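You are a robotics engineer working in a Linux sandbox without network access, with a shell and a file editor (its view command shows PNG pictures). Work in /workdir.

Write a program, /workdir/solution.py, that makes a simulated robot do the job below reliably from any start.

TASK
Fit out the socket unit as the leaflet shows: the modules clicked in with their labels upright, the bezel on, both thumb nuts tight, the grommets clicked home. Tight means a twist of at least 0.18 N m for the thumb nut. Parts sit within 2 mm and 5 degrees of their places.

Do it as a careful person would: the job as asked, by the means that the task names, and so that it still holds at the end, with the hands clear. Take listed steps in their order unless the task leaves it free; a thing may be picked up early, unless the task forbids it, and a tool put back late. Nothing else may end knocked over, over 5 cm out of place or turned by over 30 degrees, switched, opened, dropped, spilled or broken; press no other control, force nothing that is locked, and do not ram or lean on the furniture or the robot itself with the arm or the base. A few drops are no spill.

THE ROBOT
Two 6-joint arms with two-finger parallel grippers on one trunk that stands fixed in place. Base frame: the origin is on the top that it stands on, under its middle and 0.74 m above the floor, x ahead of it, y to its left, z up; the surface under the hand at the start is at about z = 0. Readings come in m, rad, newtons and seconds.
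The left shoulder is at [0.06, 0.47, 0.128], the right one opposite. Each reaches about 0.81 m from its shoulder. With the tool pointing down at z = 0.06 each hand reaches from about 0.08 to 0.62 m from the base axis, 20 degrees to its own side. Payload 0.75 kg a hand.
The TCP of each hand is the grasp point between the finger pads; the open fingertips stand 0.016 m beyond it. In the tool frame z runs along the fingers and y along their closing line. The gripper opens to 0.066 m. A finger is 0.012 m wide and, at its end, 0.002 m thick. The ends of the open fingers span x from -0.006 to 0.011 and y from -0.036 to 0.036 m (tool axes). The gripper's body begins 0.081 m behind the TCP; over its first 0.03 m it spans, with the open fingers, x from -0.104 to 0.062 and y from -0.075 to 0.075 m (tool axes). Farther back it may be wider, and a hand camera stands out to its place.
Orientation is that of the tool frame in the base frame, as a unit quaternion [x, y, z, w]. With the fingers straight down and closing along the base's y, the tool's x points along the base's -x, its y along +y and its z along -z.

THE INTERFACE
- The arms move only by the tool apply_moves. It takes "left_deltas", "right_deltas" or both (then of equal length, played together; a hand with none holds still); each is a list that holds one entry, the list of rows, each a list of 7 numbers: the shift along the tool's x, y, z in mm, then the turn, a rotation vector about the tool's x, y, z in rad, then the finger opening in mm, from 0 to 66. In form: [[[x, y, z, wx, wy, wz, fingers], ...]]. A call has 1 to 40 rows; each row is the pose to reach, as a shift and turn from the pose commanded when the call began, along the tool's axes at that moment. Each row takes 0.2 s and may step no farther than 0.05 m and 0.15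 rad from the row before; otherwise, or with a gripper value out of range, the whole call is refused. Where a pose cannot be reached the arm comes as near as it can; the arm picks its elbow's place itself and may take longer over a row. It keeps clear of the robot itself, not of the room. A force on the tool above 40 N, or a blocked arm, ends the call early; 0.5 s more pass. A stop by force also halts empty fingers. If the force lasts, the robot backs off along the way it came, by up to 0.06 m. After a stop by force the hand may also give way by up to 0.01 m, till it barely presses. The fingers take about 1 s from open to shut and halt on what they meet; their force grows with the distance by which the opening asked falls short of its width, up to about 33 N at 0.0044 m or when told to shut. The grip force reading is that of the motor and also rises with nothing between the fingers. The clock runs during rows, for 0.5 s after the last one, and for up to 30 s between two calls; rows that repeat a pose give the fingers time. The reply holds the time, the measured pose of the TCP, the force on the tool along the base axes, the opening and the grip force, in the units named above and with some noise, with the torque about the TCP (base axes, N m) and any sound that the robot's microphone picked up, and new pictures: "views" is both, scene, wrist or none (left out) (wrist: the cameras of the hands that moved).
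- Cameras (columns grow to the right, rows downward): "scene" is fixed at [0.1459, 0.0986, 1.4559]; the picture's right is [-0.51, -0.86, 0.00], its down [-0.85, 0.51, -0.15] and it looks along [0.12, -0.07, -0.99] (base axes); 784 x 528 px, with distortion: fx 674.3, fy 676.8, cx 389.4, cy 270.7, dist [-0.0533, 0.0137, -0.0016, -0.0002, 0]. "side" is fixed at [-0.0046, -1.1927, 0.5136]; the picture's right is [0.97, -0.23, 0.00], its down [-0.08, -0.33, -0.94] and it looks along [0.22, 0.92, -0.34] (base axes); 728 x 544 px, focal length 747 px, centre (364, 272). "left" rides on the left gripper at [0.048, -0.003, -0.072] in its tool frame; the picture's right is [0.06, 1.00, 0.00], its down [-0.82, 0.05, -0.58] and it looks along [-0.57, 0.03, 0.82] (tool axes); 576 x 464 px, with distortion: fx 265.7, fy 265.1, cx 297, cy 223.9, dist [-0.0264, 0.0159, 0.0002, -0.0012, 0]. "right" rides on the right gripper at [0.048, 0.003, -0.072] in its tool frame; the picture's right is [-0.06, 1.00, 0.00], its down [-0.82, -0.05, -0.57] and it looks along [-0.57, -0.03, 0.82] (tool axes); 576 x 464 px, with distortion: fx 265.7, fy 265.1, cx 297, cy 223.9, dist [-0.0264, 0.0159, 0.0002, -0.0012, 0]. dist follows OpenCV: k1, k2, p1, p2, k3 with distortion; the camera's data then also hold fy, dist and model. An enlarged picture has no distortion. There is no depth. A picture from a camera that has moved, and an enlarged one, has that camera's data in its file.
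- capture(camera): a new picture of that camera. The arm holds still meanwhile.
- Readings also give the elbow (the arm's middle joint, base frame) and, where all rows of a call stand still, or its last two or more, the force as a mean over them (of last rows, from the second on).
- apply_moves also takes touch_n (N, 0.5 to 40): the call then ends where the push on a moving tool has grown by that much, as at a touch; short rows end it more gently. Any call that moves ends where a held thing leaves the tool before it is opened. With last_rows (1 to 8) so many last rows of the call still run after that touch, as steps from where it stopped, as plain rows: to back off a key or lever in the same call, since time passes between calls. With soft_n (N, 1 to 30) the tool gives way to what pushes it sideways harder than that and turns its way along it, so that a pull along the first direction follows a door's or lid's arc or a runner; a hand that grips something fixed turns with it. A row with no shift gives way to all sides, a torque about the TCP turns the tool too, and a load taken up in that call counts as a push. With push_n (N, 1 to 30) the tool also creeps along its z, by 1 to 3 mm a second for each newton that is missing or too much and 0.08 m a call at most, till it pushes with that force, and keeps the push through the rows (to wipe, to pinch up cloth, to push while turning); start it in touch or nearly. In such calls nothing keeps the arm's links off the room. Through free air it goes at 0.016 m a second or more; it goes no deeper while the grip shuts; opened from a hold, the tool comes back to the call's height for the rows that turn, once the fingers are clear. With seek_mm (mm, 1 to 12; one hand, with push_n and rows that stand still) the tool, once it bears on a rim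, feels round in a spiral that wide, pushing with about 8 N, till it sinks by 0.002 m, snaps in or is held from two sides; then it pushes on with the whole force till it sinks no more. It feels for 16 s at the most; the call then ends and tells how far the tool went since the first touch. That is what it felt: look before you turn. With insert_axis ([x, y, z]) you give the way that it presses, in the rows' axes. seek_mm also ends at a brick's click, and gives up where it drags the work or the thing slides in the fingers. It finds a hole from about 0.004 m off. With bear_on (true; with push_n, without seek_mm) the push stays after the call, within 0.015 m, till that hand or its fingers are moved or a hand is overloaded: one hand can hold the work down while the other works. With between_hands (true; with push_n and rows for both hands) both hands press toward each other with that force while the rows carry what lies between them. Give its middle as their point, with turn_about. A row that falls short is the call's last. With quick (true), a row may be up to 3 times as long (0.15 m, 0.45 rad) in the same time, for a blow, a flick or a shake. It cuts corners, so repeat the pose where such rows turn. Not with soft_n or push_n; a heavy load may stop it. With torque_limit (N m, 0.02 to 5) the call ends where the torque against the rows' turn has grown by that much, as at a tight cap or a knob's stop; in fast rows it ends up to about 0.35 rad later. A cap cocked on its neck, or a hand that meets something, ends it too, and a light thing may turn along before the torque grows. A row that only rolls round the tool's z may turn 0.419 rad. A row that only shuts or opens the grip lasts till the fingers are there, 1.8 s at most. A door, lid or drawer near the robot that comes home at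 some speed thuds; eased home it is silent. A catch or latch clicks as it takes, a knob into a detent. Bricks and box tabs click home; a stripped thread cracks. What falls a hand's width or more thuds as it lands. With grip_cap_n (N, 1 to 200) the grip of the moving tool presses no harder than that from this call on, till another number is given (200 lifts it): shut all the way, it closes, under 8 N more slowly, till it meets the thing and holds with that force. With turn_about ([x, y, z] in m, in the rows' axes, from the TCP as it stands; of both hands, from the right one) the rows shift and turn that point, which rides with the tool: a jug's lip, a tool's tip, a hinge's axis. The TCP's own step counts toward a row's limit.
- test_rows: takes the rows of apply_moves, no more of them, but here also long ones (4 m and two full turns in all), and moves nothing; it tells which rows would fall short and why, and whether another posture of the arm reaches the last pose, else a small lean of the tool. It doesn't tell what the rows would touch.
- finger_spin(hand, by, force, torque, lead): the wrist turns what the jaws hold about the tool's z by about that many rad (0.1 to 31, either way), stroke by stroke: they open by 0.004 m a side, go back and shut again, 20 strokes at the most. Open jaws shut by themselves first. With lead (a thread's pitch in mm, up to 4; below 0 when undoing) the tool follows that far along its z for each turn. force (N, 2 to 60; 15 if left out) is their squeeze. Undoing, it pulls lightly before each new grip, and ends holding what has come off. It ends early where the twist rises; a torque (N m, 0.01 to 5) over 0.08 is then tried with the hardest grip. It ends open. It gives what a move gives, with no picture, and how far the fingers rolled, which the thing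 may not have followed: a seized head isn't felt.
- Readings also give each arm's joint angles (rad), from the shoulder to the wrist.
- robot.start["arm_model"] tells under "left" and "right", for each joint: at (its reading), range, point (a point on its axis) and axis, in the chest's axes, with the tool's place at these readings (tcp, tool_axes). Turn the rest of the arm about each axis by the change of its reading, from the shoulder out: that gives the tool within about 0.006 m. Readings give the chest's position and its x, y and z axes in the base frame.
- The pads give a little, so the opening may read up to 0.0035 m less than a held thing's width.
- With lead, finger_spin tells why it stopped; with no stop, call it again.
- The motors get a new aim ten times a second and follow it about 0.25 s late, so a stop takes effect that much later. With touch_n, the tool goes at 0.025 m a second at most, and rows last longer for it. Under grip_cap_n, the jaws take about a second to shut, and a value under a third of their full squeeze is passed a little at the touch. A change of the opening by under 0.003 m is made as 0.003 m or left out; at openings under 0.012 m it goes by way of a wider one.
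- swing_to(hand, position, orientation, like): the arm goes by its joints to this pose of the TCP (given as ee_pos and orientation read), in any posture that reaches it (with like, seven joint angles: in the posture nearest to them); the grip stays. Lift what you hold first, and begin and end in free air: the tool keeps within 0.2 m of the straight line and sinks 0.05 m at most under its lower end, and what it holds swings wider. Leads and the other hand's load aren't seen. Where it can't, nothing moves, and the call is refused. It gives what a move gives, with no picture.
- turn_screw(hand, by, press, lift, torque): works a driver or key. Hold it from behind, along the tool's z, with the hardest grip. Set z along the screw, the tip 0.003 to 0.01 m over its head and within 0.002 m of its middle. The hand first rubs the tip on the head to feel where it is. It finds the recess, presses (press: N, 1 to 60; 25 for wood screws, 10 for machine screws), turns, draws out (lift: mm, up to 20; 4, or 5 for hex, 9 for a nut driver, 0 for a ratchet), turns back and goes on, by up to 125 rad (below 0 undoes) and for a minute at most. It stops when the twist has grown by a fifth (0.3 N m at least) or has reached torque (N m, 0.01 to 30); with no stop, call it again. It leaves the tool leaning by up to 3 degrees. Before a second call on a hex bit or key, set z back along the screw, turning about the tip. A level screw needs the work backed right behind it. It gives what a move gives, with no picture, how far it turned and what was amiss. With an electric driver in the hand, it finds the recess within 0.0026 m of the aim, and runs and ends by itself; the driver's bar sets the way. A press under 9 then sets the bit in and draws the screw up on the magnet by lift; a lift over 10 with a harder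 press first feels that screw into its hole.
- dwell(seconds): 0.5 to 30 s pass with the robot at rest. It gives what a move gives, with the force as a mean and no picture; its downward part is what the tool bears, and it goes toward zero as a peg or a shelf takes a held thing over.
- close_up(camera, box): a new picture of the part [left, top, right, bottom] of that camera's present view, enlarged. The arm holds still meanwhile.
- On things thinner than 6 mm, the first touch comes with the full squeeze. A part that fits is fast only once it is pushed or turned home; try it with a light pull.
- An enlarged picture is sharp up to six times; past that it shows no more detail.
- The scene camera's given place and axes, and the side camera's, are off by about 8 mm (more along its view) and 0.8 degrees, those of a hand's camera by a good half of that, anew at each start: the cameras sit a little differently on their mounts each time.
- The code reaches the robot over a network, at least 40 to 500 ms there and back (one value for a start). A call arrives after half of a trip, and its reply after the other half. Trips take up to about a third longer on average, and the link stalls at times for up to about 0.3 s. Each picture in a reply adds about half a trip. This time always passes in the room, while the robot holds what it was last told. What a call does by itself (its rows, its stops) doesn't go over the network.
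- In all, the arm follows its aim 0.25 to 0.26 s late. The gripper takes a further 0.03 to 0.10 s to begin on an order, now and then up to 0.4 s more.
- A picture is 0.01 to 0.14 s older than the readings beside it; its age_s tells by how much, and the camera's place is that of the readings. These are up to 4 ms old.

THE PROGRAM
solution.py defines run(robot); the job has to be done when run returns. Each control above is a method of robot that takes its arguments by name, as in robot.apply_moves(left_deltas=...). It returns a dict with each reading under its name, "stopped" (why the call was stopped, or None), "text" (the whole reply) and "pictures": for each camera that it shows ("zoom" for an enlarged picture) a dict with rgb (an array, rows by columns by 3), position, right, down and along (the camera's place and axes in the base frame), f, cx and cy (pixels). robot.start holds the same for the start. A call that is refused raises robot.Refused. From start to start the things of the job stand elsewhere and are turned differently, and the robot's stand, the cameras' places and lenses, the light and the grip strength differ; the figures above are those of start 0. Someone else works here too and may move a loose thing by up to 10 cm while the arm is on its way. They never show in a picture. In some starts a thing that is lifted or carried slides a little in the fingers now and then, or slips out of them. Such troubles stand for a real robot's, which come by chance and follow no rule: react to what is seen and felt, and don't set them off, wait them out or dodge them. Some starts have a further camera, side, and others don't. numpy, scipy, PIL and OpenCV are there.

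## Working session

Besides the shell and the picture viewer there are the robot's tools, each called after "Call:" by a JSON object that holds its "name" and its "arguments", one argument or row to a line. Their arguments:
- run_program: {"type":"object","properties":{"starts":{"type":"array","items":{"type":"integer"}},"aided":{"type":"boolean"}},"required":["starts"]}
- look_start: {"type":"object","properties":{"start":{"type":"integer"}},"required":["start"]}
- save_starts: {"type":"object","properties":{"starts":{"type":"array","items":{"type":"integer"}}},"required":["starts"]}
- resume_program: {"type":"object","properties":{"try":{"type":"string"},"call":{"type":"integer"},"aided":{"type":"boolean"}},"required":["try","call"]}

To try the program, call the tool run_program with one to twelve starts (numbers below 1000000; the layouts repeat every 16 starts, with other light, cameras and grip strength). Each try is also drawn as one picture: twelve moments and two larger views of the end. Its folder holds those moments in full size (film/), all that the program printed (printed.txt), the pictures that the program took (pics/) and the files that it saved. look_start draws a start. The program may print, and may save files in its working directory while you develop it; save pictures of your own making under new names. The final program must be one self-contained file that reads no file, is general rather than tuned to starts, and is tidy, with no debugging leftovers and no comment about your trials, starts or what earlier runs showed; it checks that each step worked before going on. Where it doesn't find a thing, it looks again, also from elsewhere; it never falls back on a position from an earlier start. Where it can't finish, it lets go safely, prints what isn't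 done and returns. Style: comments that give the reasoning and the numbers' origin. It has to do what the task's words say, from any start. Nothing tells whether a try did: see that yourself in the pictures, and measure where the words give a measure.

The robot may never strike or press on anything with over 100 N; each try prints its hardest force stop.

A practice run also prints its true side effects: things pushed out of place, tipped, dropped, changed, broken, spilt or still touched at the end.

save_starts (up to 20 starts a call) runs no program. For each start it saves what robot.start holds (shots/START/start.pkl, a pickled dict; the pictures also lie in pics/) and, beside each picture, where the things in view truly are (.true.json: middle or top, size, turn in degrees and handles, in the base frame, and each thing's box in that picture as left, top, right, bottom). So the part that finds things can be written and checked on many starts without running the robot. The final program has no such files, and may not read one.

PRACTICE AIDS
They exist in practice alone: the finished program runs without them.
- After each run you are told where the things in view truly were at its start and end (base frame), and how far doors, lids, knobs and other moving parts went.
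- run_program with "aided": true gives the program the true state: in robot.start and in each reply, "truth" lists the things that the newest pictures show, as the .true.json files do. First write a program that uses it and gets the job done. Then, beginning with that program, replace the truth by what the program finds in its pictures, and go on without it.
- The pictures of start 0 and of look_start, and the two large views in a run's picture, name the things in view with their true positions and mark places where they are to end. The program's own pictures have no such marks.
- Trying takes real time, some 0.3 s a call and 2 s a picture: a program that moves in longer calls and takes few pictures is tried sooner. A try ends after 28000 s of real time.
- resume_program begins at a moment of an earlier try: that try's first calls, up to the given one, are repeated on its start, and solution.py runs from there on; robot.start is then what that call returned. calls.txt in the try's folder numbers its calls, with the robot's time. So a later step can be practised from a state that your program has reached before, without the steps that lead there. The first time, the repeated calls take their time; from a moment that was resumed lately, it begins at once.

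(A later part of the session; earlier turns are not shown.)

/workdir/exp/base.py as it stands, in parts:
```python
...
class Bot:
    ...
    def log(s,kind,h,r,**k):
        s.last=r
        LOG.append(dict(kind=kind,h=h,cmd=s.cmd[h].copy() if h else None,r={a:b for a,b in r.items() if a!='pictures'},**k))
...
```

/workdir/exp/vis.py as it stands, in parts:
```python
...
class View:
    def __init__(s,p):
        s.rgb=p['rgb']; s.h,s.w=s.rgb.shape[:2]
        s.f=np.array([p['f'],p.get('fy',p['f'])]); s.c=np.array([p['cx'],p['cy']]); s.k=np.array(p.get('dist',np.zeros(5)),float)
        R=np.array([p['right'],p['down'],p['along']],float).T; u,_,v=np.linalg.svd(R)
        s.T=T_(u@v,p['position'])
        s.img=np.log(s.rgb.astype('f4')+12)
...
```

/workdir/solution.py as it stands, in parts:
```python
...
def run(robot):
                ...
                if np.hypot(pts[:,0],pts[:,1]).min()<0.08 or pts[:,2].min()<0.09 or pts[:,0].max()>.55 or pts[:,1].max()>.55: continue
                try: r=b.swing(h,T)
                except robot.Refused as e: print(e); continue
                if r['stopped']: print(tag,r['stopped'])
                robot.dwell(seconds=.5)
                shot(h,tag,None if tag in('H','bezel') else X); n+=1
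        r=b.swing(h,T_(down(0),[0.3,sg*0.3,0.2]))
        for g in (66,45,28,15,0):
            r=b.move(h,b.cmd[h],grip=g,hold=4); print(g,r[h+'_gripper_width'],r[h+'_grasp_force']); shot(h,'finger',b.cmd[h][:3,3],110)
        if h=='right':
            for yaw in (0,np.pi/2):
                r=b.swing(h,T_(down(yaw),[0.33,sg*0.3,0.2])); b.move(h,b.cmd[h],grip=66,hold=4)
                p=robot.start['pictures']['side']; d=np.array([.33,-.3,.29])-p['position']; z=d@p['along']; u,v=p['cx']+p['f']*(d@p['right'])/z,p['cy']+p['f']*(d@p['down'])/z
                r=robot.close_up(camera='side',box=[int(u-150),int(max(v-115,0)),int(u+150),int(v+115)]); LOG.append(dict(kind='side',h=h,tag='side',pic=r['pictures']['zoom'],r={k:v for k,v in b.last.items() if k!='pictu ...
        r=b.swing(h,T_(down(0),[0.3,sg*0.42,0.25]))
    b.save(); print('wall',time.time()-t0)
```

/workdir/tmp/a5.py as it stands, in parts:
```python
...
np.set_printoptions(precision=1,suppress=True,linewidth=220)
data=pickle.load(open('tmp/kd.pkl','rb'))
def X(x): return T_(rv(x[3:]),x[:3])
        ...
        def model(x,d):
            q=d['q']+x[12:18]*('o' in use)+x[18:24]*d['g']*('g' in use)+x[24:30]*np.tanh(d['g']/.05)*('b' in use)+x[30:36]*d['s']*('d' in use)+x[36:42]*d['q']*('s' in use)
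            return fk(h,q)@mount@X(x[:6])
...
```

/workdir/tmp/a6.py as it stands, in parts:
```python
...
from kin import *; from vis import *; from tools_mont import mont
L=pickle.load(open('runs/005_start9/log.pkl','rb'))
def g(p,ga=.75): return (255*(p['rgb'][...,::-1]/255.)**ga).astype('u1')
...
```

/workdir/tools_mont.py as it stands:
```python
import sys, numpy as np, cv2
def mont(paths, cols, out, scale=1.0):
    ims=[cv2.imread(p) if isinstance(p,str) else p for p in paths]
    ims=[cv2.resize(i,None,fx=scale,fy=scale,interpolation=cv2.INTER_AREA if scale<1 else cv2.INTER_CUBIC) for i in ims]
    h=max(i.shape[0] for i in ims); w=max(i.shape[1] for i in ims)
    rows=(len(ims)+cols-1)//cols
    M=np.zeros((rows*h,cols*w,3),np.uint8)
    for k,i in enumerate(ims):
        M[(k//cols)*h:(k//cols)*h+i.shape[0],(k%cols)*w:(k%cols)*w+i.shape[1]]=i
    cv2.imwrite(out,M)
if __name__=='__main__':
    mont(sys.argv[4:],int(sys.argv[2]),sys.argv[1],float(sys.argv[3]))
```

View /workdir/tmp/m1.png

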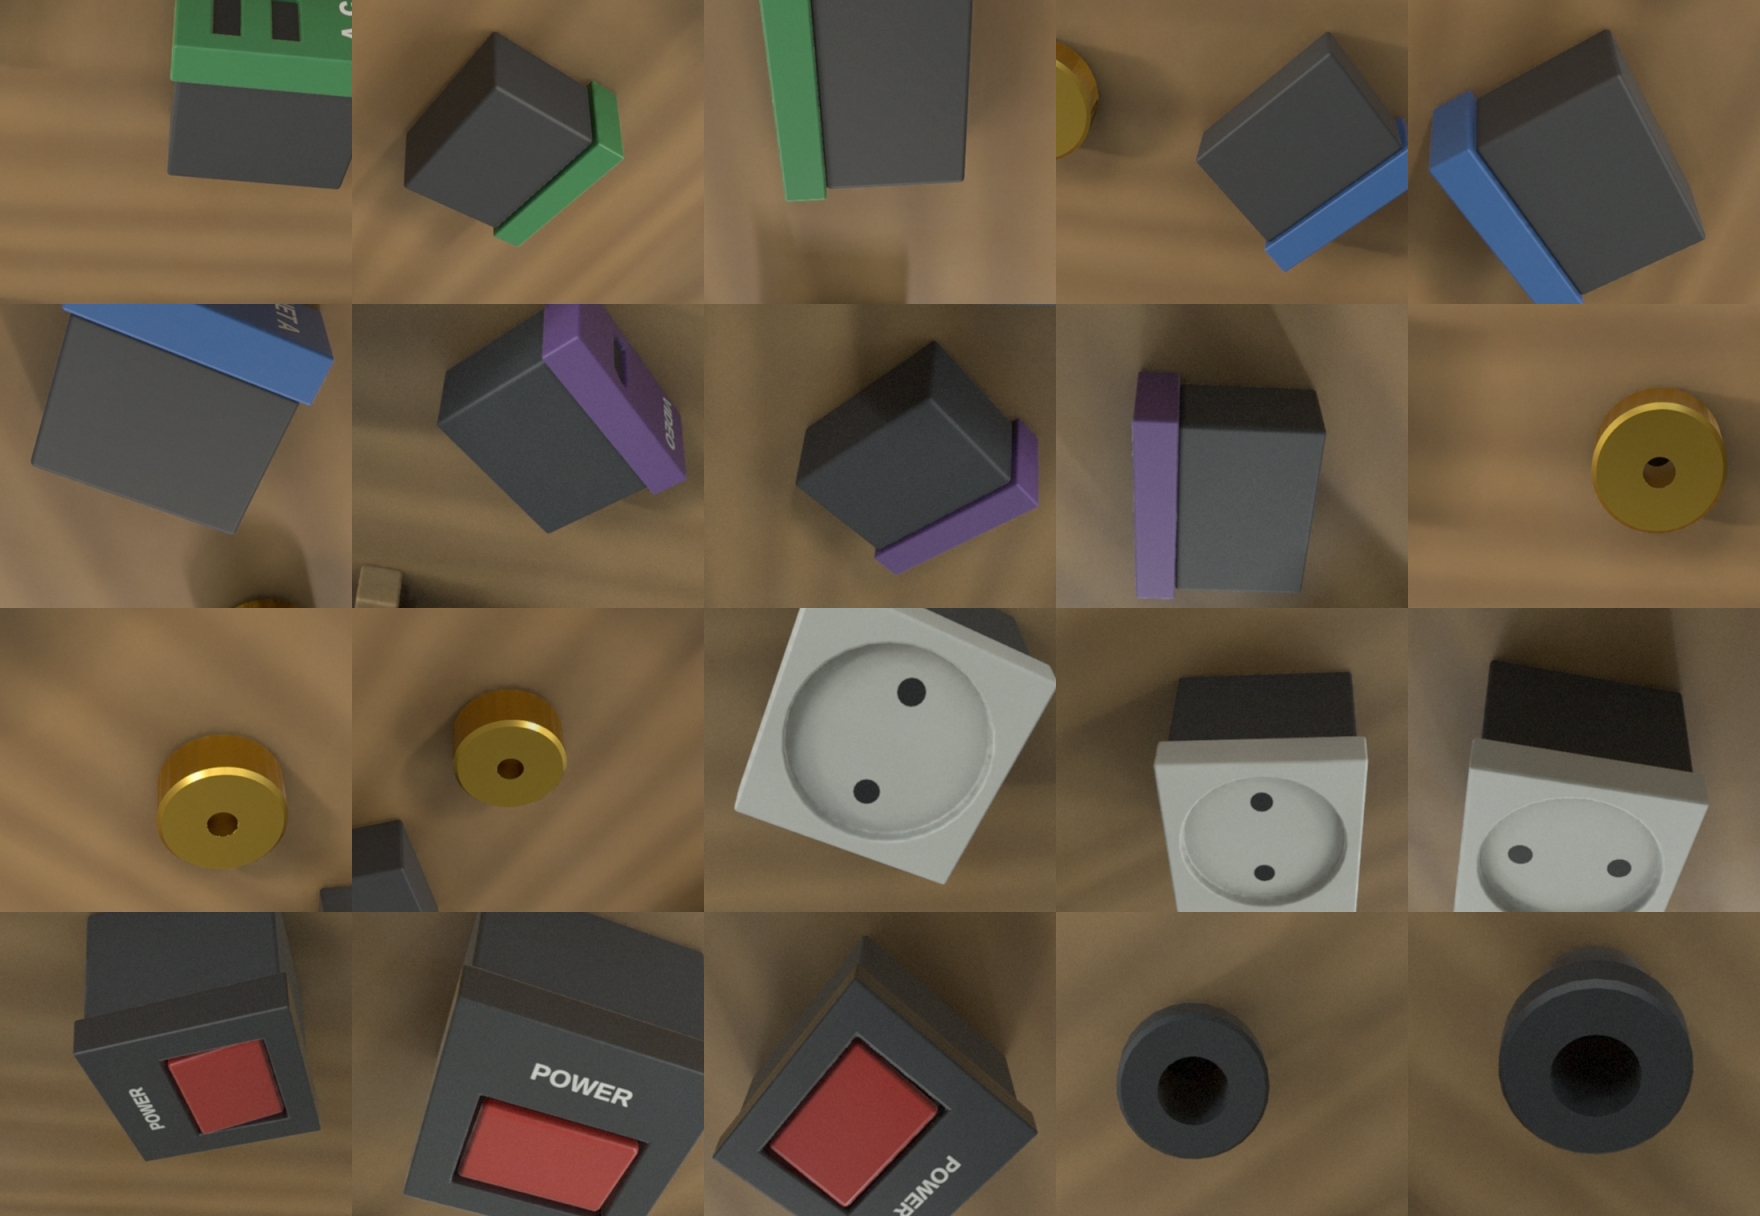

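View /workdir/tmp/m2.png

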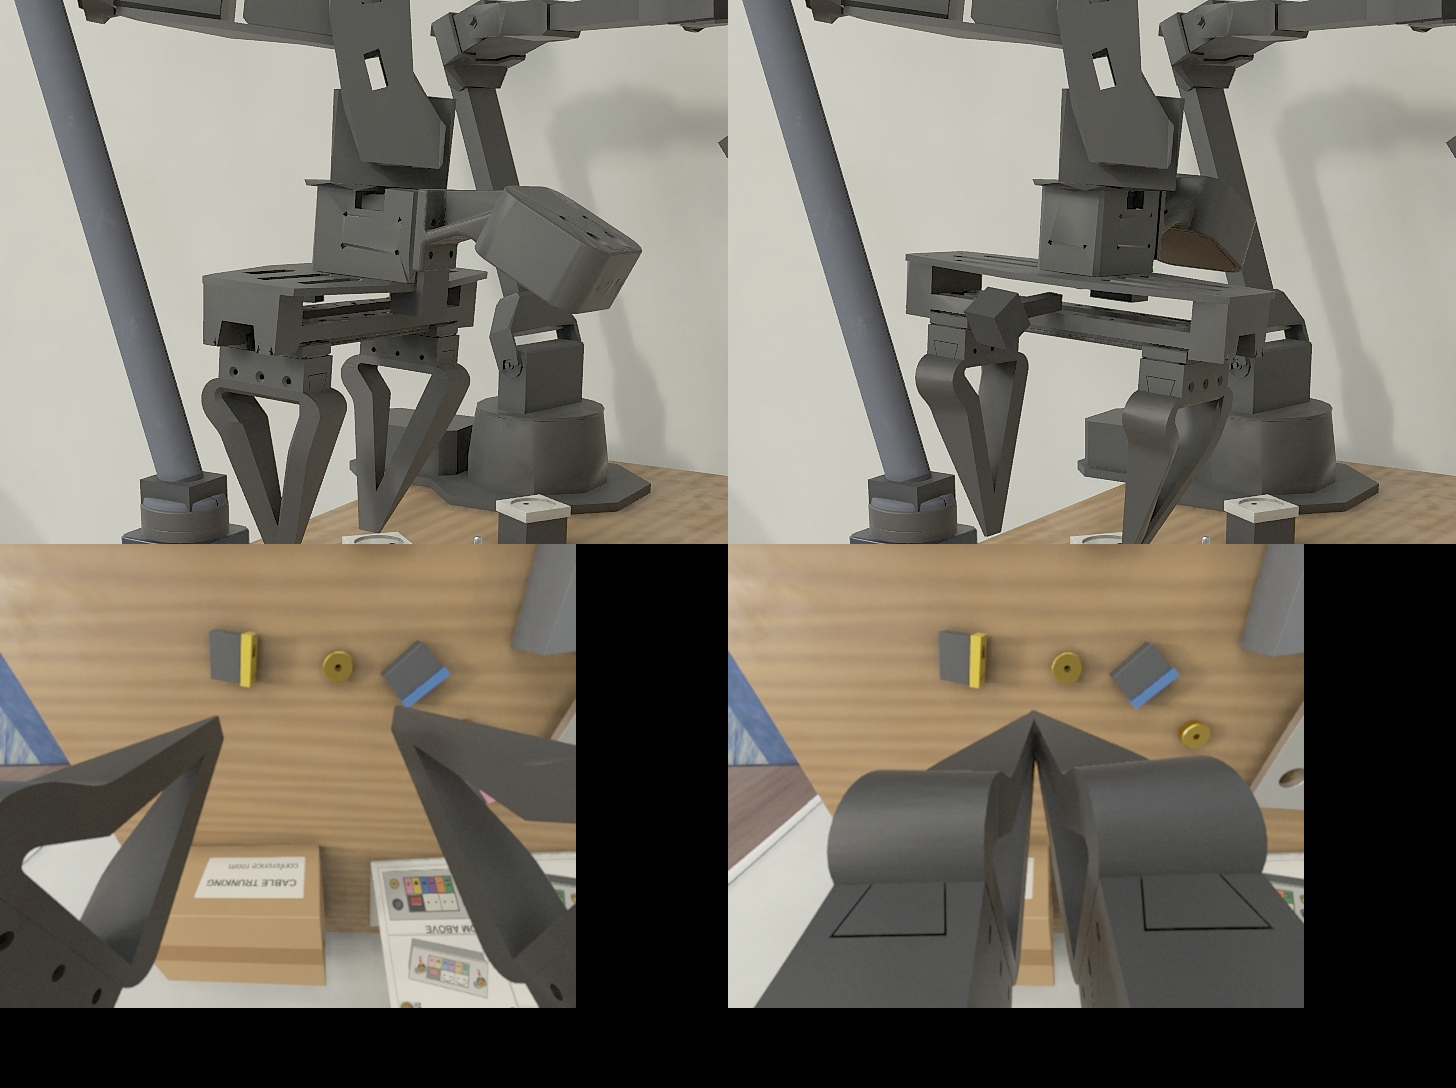

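```bash
mkdir -p /workdir/src; cd /workdir/src; cat > a_geom.py <<'E'
import itertools
import re

import cv2
import numpy as np
from scipy.spatial import ConvexHull
from scipy.spatial.transform import Rotation

MM = 1e-3
DEG = np.pi / 180
X, Y, Z = np.eye(3)


# ---------------------------------------------------------------- poses (4 x 4, metres)

def turn(vector):
    """The pose that only turns, by a rotation vector."""
    T = np.eye(4)
    T[:3, :3] = Rotation.from_rotvec(vector).as_matrix()
    return T


def shift(x, y=None, z=None):
    """The pose that only shifts, by a vector or by three numbers."""
    T = np.eye(4)
    T[:3, 3] = x if y is None else (x, y, z)
    return T


def inv(T):
    out = np.eye(4)
    out[:3, :3] = T[:3, :3].T
    out[:3, 3] = -T[:3, :3].T @ T[:3, 3]
    return out


def carry(T, points):
    return points @ T[:3, :3].T + T[:3, 3]


def rotvec(T):
    return Rotation.from_matrix(T[:3, :3]).as_rotvec()


def gap(A, B):
    """The shift and the turn (base axes) that lead from pose A to pose B."""
    return np.r_[B[:3, 3] - A[:3, 3], rotvec(B @ inv(A))]


def nudge(T, step):
    """T shifted by step[:3] and turned about its own origin by step[3:] (base axes)."""
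    out = turn(step[3:]) @ T
    out[:3, 3] = T[:3, 3] + step[:3]
    return out


def norm(v):
    return np.linalg.norm(v, axis=-1)


def heading(T):
    return np.arctan2(T[1, 0], T[0, 0])


def level(T, z):
    """T stood level at height z, with its heading kept."""
    return shift(T[0, 3], T[1, 3], z) @ turn(Z * heading(T))


DOWN = turn(Y * np.pi)      # fingers straight down, closing along y


# ---------------------------------------------------------------- shapes

def slab(size_x, size_y, z0, z1, x=0.0, y=0.0):
    """Corners of a box, from millimetres: the lower ring, then the upper one."""
    ring = np.array([(-1, -1), (1, -1), (1, 1), (-1, 1)]) * (size_x / 2, size_y / 2) + (x, y)
    return np.array([(*p, z) for z in (z0, z1) for p in ring]) * MM


def drum(diameter, z0, z1, x=0.0, y=0.0, sides=24):
    """Corners of an upright cylinder, likewise."""
    a = np.arange(sides) * 2 * np.pi / sides
    ring = np.c_[np.cos(a), np.sin(a)] * diameter / 2 / np.cos(np.pi / sides) + (x, y)
    return np.array([(*p, z) for z in (z0, z1) for p in ring]) * MM


def rim(prism):
    """The edges round the top of a slab or drum."""
    top = prism[len(prism) // 2:]
    return list(zip(top, np.roll(top, -1, axis=0)))


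def edges_of(prism):
    """All its edges; a drum has no upright ones."""
    n = len(prism) // 2
    return rim(prism) + rim(prism[::-1]) + (list(zip(prism[:n], prism[n:])) if n == 4 else [])


def planes_of(corners):
    """A convex solid as its faces' planes: normal and offset, positive outside."""
    return np.unique(np.round(ConvexHull(corners).equations, 6), axis=0)


def placed(T, solids):
    back = inv(T)
    return [planes @ back for planes in solids]


def distance(points, planes):
    """How far points lie outside a convex solid (too little, off its corners)."""
    return (points @ planes[:, :3].T + planes[:, 3]).max(axis=-1)


def spread(segments, step):
    """Points along segments, about one step apart, each with its stretch of the segment."""
    points, stretches = [], []
    for a, b in segments:
        n = max(1, round(norm(b - a) / step))
        points += [a + (b - a) * (i + 0.5) / n for i in range(n)]
        stretches += [(b - a) / n] * n
    return np.array(points), np.array(stretches)


def skin(prism, step):
    """Points on the faces of a slab or drum, inside of its edges."""
    n = len(prism) // 2
    points = []
    for (a, b), (c, d) in zip(rim(prism[::-1][::1])[::-1], rim(prism)):
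        pass
    low, high = prism[:n], prism[n:]
    for ring in (low, high):
        middle = ring.mean(axis=0)
        outline = spread(list(zip(ring, np.roll(ring, -1, axis=0))), step)[0]
        layers = max(1, round(norm(outline - middle).min() / step))
        for k in range(layers):
            points += list((middle + (outline - middle) * (k + 0.6) / (layers + 0.2))[k % 2::layers - k])
    foot = spread(list(zip(low, np.roll(low, -1, axis=0))), step)[0]
    rise = high[0] - low[0]
    layers = max(1, round(norm(rise) / step))
    for k in range(layers):
        points += list(foot + rise * (k + 0.5) / layers)
    return np.array(points)


class Shape:
    """A thing as the cameras and the hands meet it: convex solids, edges, coloured faces."""

    def __init__(self, prisms, edges, paint=(), step=3 * MM):
        self.corners = np.vstack(prisms)
        self.solids = [planes_of(p) for p in prisms]
        self.points, self.stretches = spread(edges, step)
        self.paint = list(paint)            # pairs of a colour's name and points that have it
        self.middle = (self.corners.min(axis=0) + self.corners.max(axis=0)) / 2
E
python3 - <<'E'
s=open('a_geom.py').read()
s=s.replace("""    for (a, b), (c, d) in zip(rim(prism[::-1][::1])[::-1], rim(prism)):
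        pass
""","")
open('a_geom.py','w').write(s)
E
cat > b_see.py <<'E'


# ---------------------------------------------------------------- pictures

class View:
    """One picture, with the best known pose of its camera and the solids that block its sight."""

    def __init__(self, picture, camera_pose=None, blockers=()):
        self.rgb = picture["rgb"]
        self.focal = np.array([picture["f"], picture.get("fy", picture["f"])], float)
        self.centre = np.array([picture["cx"], picture["cy"]], float)
        self.lens = np.array(picture.get("dist", np.zeros(5)), float)
        self.pose = given_pose(picture) if camera_pose is None else camera_pose
        self.blockers = list(blockers)

    def project(self, points):
        c = carry(inv(self.pose), points)
        depth = np.maximum(c[..., 2], 1e-3)
        x, y = c[..., 0] / depth, c[..., 1] / depth
        r2 = np.minimum(x * x + y * y, 3.0)
        k1, k2, p1, p2 = self.lens[:4]
        radial = 1 + r2 * (k1 + k2 * r2)
        bent = np.stack([x * radial + 2 * p1 * x * y + p2 * (r2 + 2 * x * x),
                         y * radial + p1 * (r2 + 2 * y * y) + 2 * p2 * x * y], axis=-1)
        return bent * self.focal + self.centre - HALF

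    def depth(self, points):
        return (points - self.pose[:3, 3]) @ self.pose[:3, 2]

    def scale(self, point):
        """Pixels a metre at that point."""
        return self.focal[0] / max(self.depth(point), 0.02)

    def margin(self, points):
        """How many pixels inside the picture points lie."""
        uv = self.project(points)
        inside = np.minimum(uv, np.array(self.rgb.shape[1::-1]) - 1 - uv).min(axis=-1)
        return np.where(self.depth(points) > 0.02, inside, -1e3)

    def clear(self, points, solids, slack):
        """Which points no solid hides; the solids count as smaller by slack."""
        seen = np.ones(len(points), bool)
        rays = self.pose[:3, 3] - points
        for planes in solids:
            start = points @ planes[:, :3].T + planes[:, 3] + slack
            rate = rays @ planes[:, :3].T
            cross = -start / np.where(np.abs(rate) < 1e-12, 1e-12, rate)
            enter = np.where(rate < -1e-12, cross, 0).max(axis=1)
            leave = np.where(rate > -1e-12, cross, 1).min(axis=1)
            seen &= enter >= leave
        return seen

    def shows(self, shape, T, points, others=()):
        """Which points of a shape at pose T are in sight."""
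        world = carry(T, points)
        return ((self.margin(world) > 3) & self.clear(world, placed(T, shape.solids), 0.15 * MM)
                & self.clear(world, [*self.blockers, *others], -0.7 * MM))

    def around(self, point, radius, scale):
        """The part within a radius of a point, shrunk to at most that many pixels a metre."""
        size = np.array(self.rgb.shape[1::-1])
        middle, reach = self.project(point), 1.25 * radius * self.scale(point) + 6
        low = np.clip(np.floor(middle - reach), 0, size - 16).astype(int)
        high = np.clip(np.ceil(middle + reach), low + 16, size).astype(int)
        new = np.maximum(np.round((high - low) * min(1.0, scale / self.scale(point))), 8).astype(int)
        part = copy.copy(self)
        part.rgb = cv2.resize(self.rgb[low[1]:high[1], low[0]:high[0]], tuple(map(int, new)),
                              interpolation=cv2.INTER_AREA)
        factor = new / (high - low)
        part.focal, part.centre = self.focal * factor, (self.centre - HALF - low + 0.5) * factor - 0.5 + HALF
        return part

    def tones(self):
        """Logarithmic brightness, so that an edge is as strong in shade as in light."""
        return np.log(self.rgb.astype(np.float32) + 20)

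    def trace(self, T, points, stretches):
        """Edge points in the picture: place, unit normal and half of the stretch that each stands for."""
        uv = self.project(carry(T, points))
        half = self.project(carry(T, points + stretches / 2)) - uv
        along = half / (norm(half)[:, None] + 1e-9)
        return uv, along[:, ::-1] * (-1, 1), half


HALF = 0.0


def given_pose(picture):
    axes = np.array([picture["right"], picture["down"], picture["along"]], float).T
    T = shift(np.array(picture["position"], float))
    T[:3, :3] = Rotation.from_matrix(axes).as_matrix()
    return T


def sample(image, uv):
    flat = uv.reshape(len(uv), -1, 2).astype(np.float32)
    values = cv2.remap(image, flat, None, cv2.INTER_LINEAR, borderMode=cv2.BORDER_REPLICATE)
    return values.reshape(*uv.shape[:-1], -1)


def edge_candidates(tones, uv, normal, half, reach):
    """The four strongest edges across each edge point: offsets (px) and strengths (0 to 1)."""
    across = np.arange(-np.ceil(reach) - 2, np.ceil(reach) + 2.1, 0.5)
    along = half * np.maximum(1, 2.5 / (norm(half) + 1e-9))[:, None]
    grid = (uv[:, None, None] + np.linspace(-1, 1, 9)[:, None, None] * along[:, None, None]
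            + across[:, None] * normal[:, None, None])
    profile = sample(tones, grid).mean(axis=1)
    slope = norm(profile[:, 4:] - profile[:, :-4])
    slope = (slope[:, :-2] + 2 * slope[:, 1:-1] + slope[:, 2:]) / 4
    before, here, after = slope[:, :-2], slope[:, 1:-1], slope[:, 2:]
    offset = across[4:-4] + 0.25 * (before - after) / np.minimum(before - 2 * here + after, -1e-9)
    # Most of a profile crosses no edge, so its lower slopes tell the picture's grain.
    grain = 0.015 + 1.5 * np.percentile(slope, 25)
    strength = np.where((here > before) & (here >= after), np.maximum(here - grain, 0), 0)
    best = np.argsort(-strength, axis=1)[:, :4]
    strength = np.take_along_axis(strength, best, axis=1)
    return np.take_along_axis(offset, best, axis=1), strength / (strength + 0.12)


class Fit:
    """A fitted pose, the share of its edges that was found, and the fit's information matrix."""

    def __init__(self, pose, support=0.0, information=None):
        self.pose, self.support, self.information = pose, support, information


def refine(views, shape, T, doubt, expected=None, others=(), widths=(1.2 * MM, 0.6 * MM, 0.3 * MM, 0.2 * MM)):
    """Lay the shape's edges on those of the pictures, from a pose that is about right.

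    Each edge point weighs the picture's edges near it, within widths that narrow from round to
    round. doubt (a 6 x 6 covariance, as in gap) tells how far the pose may leave the expected one.
    """
    expected = T if expected is None else expected
    stiffness = np.linalg.inv(doubt)
    tones = [view.tones() for view in views]
    support, information = 0.0, np.zeros((6, 6))
    for width in widths:
        found = []
        for view, image in zip(views, tones):
            seen = view.shows(shape, T, shape.points, others)
            if seen.sum() < 8:
                continue
            points = shape.points[seen]
            uv, normal, half = view.trace(T, points, shape.stretches[seen])
            scale = view.scale(carry(T, shape.middle))
            sigma = max(width * scale, 0.65)
            # Bevels and blur bias whole edges alike, so many points tell little more than 30.
            error = np.hypot(0.25, 0.12 * MM * scale) * np.sqrt(max(1, len(points) / 30))
            found.append((view, points, uv, normal, sigma, error,
                          *edge_candidates(image, uv, normal, half, 3 * sigma)))
        if not found:
            return Fit(T, 0.0, information)
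        for _ in range(3):
            information, pull, shares = np.zeros((6, 6)), np.zeros(6), []
            for view, points, uv, normal, sigma, error, offset, strength in found:
                world = carry(T, points)
                now = view.project(world)
                slope = np.stack([((view.project(world + 1e-5 * axis) - now) * normal).sum(axis=1) / 1e-5
                                  for axis in (X, Y, Z)], axis=1)
                J = np.c_[slope, np.cross(world - T[:3, 3], slope)] / error
                miss = offset - ((now - uv) * normal).sum(axis=1)[:, None]
                weight = strength * np.exp(-0.5 * (miss / sigma) ** 2)
                weight /= weight.sum(axis=1, keepdims=True) + 0.15
                shares.append(weight.sum(axis=1))
                information += J.T @ (J * shares[-1][:, None])
                pull += J.T @ (weight * miss).sum(axis=1) / error
            T = nudge(T, np.linalg.solve(information + stiffness, pull + stiffness @ gap(T, expected)))
        support = np.concatenate(shares).mean()
    return Fit(T, support, information)


def doubt(shifts, turns, frame=np.eye(4)):
    """A covariance from standard deviations in mm and degrees, along the axes of a frame."""
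    axes = np.kron(np.eye(2), frame[:3, :3])
    return axes @ np.diag(np.r_[np.multiply(shifts, MM), np.multiply(turns, DEG)] ** 2) @ axes.T


def edge_maps(view):
    """For eight directions, how clearly each pixel lies on or beside an edge that faces that way."""
    tones = cv2.GaussianBlur(view.tones(), (0, 0), 0.8)
    gx, gy = (cv2.Sobel(tones, cv2.CV_32F, *d) / 8 for d in ((1, 0), (0, 1)))
    xx, xy, yy = (cv2.blur((a * b).sum(axis=2), (3, 3)) for a, b in ((gx, gx), (gx, gy), (gy, gy)))
    maps = []
    for angle in np.arange(8) * np.pi / 8:
        c, s = np.float32(np.cos(angle)), np.float32(np.sin(angle))
        across = np.maximum(c * c * xx + 2 * c * s * xy + s * s * yy, 0)
        strength = np.maximum(np.sqrt(across) - 1.5 * np.sqrt(np.maximum(xx + yy - across, 0)), 0)
        maps.append(strength / (strength + 0.04))
    return maps


def search(view, shape, poses, radius, others=(), scale=1200.0, coloured=True):
    """Try each pose at every shift within a radius; gives (score, pose) for each, the best first.

    The score (0 to 1) is half the edges met and half the faces that have their colour.
    """
    middle = carry(poses[0], shape.middle)
    part = view.around(middle, radius + norm(shape.corners - shape.middle).max() * 1.3, scale)
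    reach = int(np.ceil(radius * part.scale(middle)))
    maps = dict(enumerate(edge_maps(part)))
    paint = shape.paint if coloured else []
    maps.update(colour_maps(part, {name for name, _ in paint}) if paint else {})
    side = 2 * reach + 1
    windows = {key: np.lib.stride_tricks.sliding_window_view(np.pad(image, reach, constant_values=0.1),
                                                             (side, side))
               for key, image in maps.items()}

    def total(key, uv):
        column, row = np.round(uv).astype(int).T
        return windows[key][row, column].sum(axis=0)

    results = []
    for T in poses:
        seen = part.shows(shape, T, shape.points, others)
        if seen.sum() < 12:
            continue
        uv, normal, _ = part.trace(T, shape.points[seen], shape.stretches[seen])
        facing = np.round(np.arctan2(normal[:, 1], normal[:, 0]) / (np.pi / 8)).astype(int) % 8
        score = sum(total(k, uv[facing == k]) for k in range(8)) / len(uv)
        shares = []
        for name, points in paint:
            points = points[part.shows(shape, T, points, others)]
            if len(points):
                shares.append((np.sqrt(len(points)), total(name, part.project(carry(T, points))) / len(points)))
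        if shares:
            score = (score + sum(w * s for w, s in shares) / sum(w for w, _ in shares)) / 2
        row, column = np.unravel_index(score.argmax(), score.shape)
        # The shift in the picture is taken as a shift across the table.
        spot = carry(T, shape.middle)
        here = part.project(spot)
        slope = np.stack([part.project(spot + MM * axis) - here for axis in (X, Y)], axis=1) / MM
        step = np.linalg.solve(slope.T @ slope + 1e3 * np.eye(2), slope.T @ (column - reach, row - reach))
        results.append((float(score[row, column]), shift(*step, 0) @ T))
    return sorted(results, key=lambda result: -result[0])
E
sed -i 's/^import itertools/import copy\nimport itertools/' a_geom.py
cat > c_kin.py <<'E'


# ---------------------------------------------------------------- the arms' kinematics

def about(axis, angle):
    """Rotation matrices about the x, y or z axis (0, 1, 2), for one angle or many."""
    c, s = np.cos(angle), np.sin(angle)
    R = np.zeros(np.shape(angle) + (3, 3))
    i, j = (axis + 1) % 3, (axis + 2) % 3
    R[..., axis, axis] = 1
    R[..., i, i], R[..., i, j], R[..., j, i], R[..., j, j] = c, -s, s, c
    return R


class Chain:
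    """The six turning joints of an arm: waist, shoulder, elbow, forearm roll, wrist bend, wrist roll.

    Both arms are alike but for the sense in which three joints are read. The links' lengths are
    those between the joint axes of robot.start["arm_model"].
    """
    UPPER = np.array([0.06, 0.0, 0.3])      # shoulder to elbow, with the shoulder at 0
    FORE, HAND = 0.3, 0.2                   # elbow to wrist, wrist to TCP
    TOOL = about(1, np.pi / 2)              # the tool's z runs along the hand's link

    def __init__(self, model, chest):
        joints = [0, 1, 3, 4, 5, 6]
        self.sense = np.where([1, 0, 0, 1, 0, 1], np.sign(model["axis"][0][2]), 1.0)
        self.limits = np.sort(np.array(model["range"])[joints] * self.sense[:, None], axis=1)
        self.shoulder = np.array(model["point"][1]) + np.round(chest, 3)

    def forward(self, q):
        """The tool's pose, and a point and the direction of each joint's axis."""
        waist = about(2, q[..., 0])
        upper = waist @ about(1, q[..., 1])
        fore = upper @ about(1, q[..., 2] - np.pi / 2)
        rolled = fore @ about(0, q[..., 3])
        bent = rolled @ about(1, q[..., 4])
        elbow = self.shoulder + upper @ self.UPPER
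        wrist = elbow + self.FORE * fore[..., 0]
        T = np.zeros(q.shape[:-1] + (4, 4))
        T[..., :3, :3] = bent @ about(0, q[..., 5]) @ self.TOOL
        T[..., :3, 3], T[..., 3, 3] = wrist + self.HAND * bent[..., 0], 1
        shoulder = np.broadcast_to(self.shoulder, elbow.shape)
        points = np.stack([shoulder, shoulder, elbow, wrist, wrist, wrist], axis=-2)
        axes = np.stack([waist[..., 2], waist[..., 1], upper[..., 1],
                         fore[..., 0], rolled[..., 1], bent[..., 0]], axis=-2)
        return T, points, axes

    def pose(self, q):
        return self.forward(q)[0]

    def inverse(self, T):
        """Joint angles for one pose or many, elbow up and wrist bent down; out of reach, stretched."""
        R = T[..., :3, :3] @ self.TOOL.T
        wrist = T[..., :3, 3] - self.HAND * R[..., 0] - self.shoulder
        upper, span = norm(self.UPPER), norm(wrist)
        kink = np.arctan2(self.UPPER[0], self.UPPER[2])

        def corner(a, b, c):
            return np.arccos(np.clip((a * a + b * b - c * c) / (2 * a * b), -1, 1))

        waist = np.arctan2(wrist[..., 1], wrist[..., 0])
        shoulder = np.arccos(wrist[..., 2] / span) - corner(upper, span, self.FORE) - kink
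        elbow = np.pi - corner(upper, self.FORE, span) + kink
        M = np.swapaxes(about(2, waist) @ about(1, shoulder + elbow - np.pi / 2), -1, -2) @ R
        return np.stack([waist, shoulder, elbow, np.arctan2(M[..., 1, 0], -M[..., 2, 0]),
                         np.arccos(np.clip(M[..., 0, 0], -1, 1)),
                         np.arctan2(M[..., 0, 1], M[..., 0, 2])], axis=-1)

    def jacobian(self, q):
        T, points, axes = self.forward(q)
        return np.c_[np.cross(axes, T[:3, 3] - points), axes].T


def least_squares(residual, count, rounds=4):
    """Gauss-Newton from zero; residuals beyond three standard deviations count less and less."""
    x = np.zeros(count)
    for k in range(rounds):
        r = residual(x)
        if k < 2:
            J = np.stack([(residual(x + step) - r) / 1e-6 for step in 1e-6 * np.eye(count)], axis=1)
        weight = 1 / (1 + (r / 3) ** 2) if k > 1 else np.ones(len(r))
        x -= np.linalg.solve(J.T @ (J * weight[:, None]), J.T @ (weight * r))
    return x
E
cd ..; cat > dev.py <<'E'
import sys,pickle,glob,json,time,os
import numpy as np, cv2
np.set_printoptions(precision=2,suppress=True,linewidth=200)
_src=''.join(open(f).read() for f in sorted(glob.glob('/workdir/src/[a-y]_*.py')))
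open('/workdir/tmp/_lib.py','w').write(_src)
exec(compile(_src,'/workdir/tmp/_lib.py','exec'))
from tools_mont import mont
def canvas(v,sc=1,gamma=.75):
    return cv2.resize((255*(v.rgb[...,::-1]/255.)**gamma).astype('u1'),None,fx=sc,fy=sc,interpolation=cv2.INTER_CUBIC)
def dots(im,v,pts,sc=1,col=(0,0,255),r=7):
    for u in v.project(pts):
        if np.abs(u).max()<3000: cv2.circle(im,tuple(np.round(((u+.5)*sc-.5)*8).astype(int).tolist()),r,col,-1,cv2.LINE_AA,3)
    return im
def overlay(v,shape,T,sc=1,im=None,col=(0,0,255),others=()):
    if im is None: im=canvas(v,sc)
    return dots(im,v,carry(T,shape.points[v.shows(shape,T,shape.points,others)]),sc,col)
E
cat > tmp/a7.py <<'E'
exec(open('dev.py').read())
L=pickle.load(open('runs/005_start9/log.pkl','rb')); st=pickle.load(open('shots/9/start.pkl','rb'))
ed=rim(slab(250,124,0,0))+rim(drum(24.5,0,-.7,100,26,16))+rim(drum(24.5,0,-.7,-100,26,16))
for i in range(3): ed+=rim(slab(42.5,41.5,0,-.7,(i-1)*46,23.5))
for i in range(6): ed+=rim(slab(19.5,41.5,0,-.7,(i-2.5)*23,-23.5))
HS=Shape([slab(250,124,-45,-2)],ed+edges_of(slab(250,124,-45,0))[4:],step=5*MM)
MOUNT={'left':shift(.0475,-.0029,-.0716)@turn([-.4900,-.4616,1.4595]),'right':shift(.0475,.0029,-.0716)@turn([-.4685,-.4981,1.5747])}
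def fingers(T,w):
    out=[]
    for s in (1,-1):
        c=np.vstack([slab(12,3,16,16,0,1.5)[:4],slab(62,24,-62,-44,0,12)])+[0,w/2,0]; c[:,1]*=s; out.append(planes_of(c))
    return placed(T,out)
H0=shift(.232,-.009,.045)@turn(Z*-85*DEG)
old=pickle.load(open('tmp/kd.pkl','rb'))
cal={}
for HALF in (0.0,0.5):
  for h in('right','left'):
    ch=Chain(st['arm_model'][h],st['chest position']); obs=[]
    E=[e for e in L if e.get('tag')=='H' and e['h']==h]+[e for e in pickle.load(open('runs/004_start9/log.pkl','rb')) if e['kind']=='cap' and e['h']==h]
    off={'right':np.array([-9.3,4.4,10,-8.3,45,-2.7])*MM,'left':np.array([-18.7,6,-15,54,-2,35])*MM}[h]
    for e in E:
        q=ch.inverse(given_pose(e['pic'])@inv(MOUNT[h])); Tt=ch.pose(q+off)
        v=View(e['pic'],Tt@MOUNT[h],fingers(Tt,.066))
        sc,T=search(v,HS,[H0@turn(Z*a*DEG) for a in(-1.5,0,1.5)],.025,scale=800)[0]
        f=refine([v],HS,T,doubt([10]*3,[2]*3),widths=np.array([3,2,1.2,.6,.3,.2])*MM)
        obs.append((q,inv(v.pose)@f.pose,f,sc))
    print(h,np.mean([o[2].support for o in obs]),np.min([o[2].support for o in obs]),np.mean([o[3] for o in obs]))
    def solve(obs):
        Q=np.array([o[0] for o in obs])
        W=[np.linalg.cholesky(np.linalg.inv(np.linalg.inv(o[2].information)+doubt([.3]*3,[.12]*3))).T for o in obs]
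        def res(x,raw=False):
            Ts=ch.pose(Q+x[:6])@nudge(MOUNT[h],x[6:12]); H=nudge(H0,x[12:])
            g=[gap(H,T@o[1]) for T,o in zip(Ts,obs)]
            if raw: return np.array(g)
            return np.r_[np.concatenate([w@d for w,d in zip(W,g)]),x[:6]/[.015,.01,.015,.04,.04,.04],x[6:12]/[.003,.003,.004,.006,.006,.006],x[12:]/[.01,.01,.002,.001,.001,.02]]
        x=least_squares(res,18); return x,res(x,True)
    x,r=solve(obs); print(HALF,x*1000,'\n  rms',r.std(0)*1000)
    print('  9 views',solve(obs[:9])[0]*1000)
    cal[HALF,h]=(x[:6],nudge(MOUNT[h],x[6:12]))
pickle.dump(cal,open('tmp/cal9.pkl','wb'))
ims=[]
for h in ('right','left'):
  ch=Chain(st['arm_model'][h],st['chest position'])
  for e in [e for e in L if e.get('tag')=='finger' and e['h']==h and e['kind']=='cap'][::2]:
    HALF=0; v=View(e['pic'],cal[0.0,h][1]); w=e['r'][h+'_gripper_width']; im=canvas(v,1,.6)
    for s in(1,-1):
        c=np.vstack([slab(12,3,16,16,0,1.5)[:4],slab(62,24,-44,-44,0,12)[:4]])+[0,w/2,0]; c[:,1]*=s
        dots(im,v,spread(edges_of(c),1*MM)[0],r=4)
    ims.append(im)
mont(ims,3,'tmp/m1.png')
E
time timeout 500 python3 tmp/a7.py
```

```text
right 0.6668044050060059 0.600613511802736 0.7193171641765497
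0.0 [-3.26  4.63  3.88 -7.43 47.81 -2.35  0.94 -2.71 -6.1   8.21 -7.2   0.43 -6.59 -0.18  0.53  0.18  0.49 -2.24] 
  rms [0.28 0.23 0.49 4.79 6.59 1.33]
  9 views [-3.14  3.71  2.03 -7.63 50.68 -0.32  1.45 -3.08 -5.05  6.42 -9.14  0.53 -6.66 -0.45  0.72  0.1   0.4  -4.69]
left 0.6494477094403509 0.5799332382050534 0.7778274309940827
0.0 [-9.26 -2.66 -7.8  57.41 -1.17 46.51  0.7   1.77  2.34 -3.05 -5.6   0.58  5.01  4.39  3.77  0.25 -6.92  0.18] 
  rms [0.22 0.17 0.43 4.83 5.24 1.06]
  9 views [-8.41 -2.45 -6.5  55.38 -2.81 44.34  0.64  1.81  2.63 -2.62 -5.28  0.54  4.7   4.22  3.2   0.63 -1.21  2.94]
right 0.6670433103350272 0.6014858114279932 0.7187963739419595
0.5 [-3.17  4.19  3.93 -7.39 47.9  -0.9   0.96 -2.86 -5.89  9.1  -5.72  0.48 -6.62 -0.17  0.7   0.19  0.55 -3.  ] 
  rms [0.3  0.23 0.5  4.6  6.38 1.21]
  9 views [-3.13  3.35  2.16 -7.6  50.48  0.57  1.43 -3.27 -4.81  7.17 -7.56  0.57 -6.64 -0.38  0.79  0.12  0.47 -4.97]
left 0.6495718997671087 0.5802582544419534 0.7772566171792837
0.5 [-9.21 -2.6  -7.63 57.29 -1.34 47.79  0.7   1.59  2.55 -2.18 -4.27  0.63  5.01  4.39  3.66  0.2  -6.83 -0.53] 
  rms [0.22 0.17 0.43 4.75 5.36 0.99]
  9 views [-8.11 -2.49 -6.24 55.26 -2.99 45.93  0.6   1.67  2.82 -1.61 -3.78  0.59  4.81  4.29  3.1   0.63 -1.24  2.33]
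real	0m13.845s
user	0m13.605s
sys	0m1.003s
```

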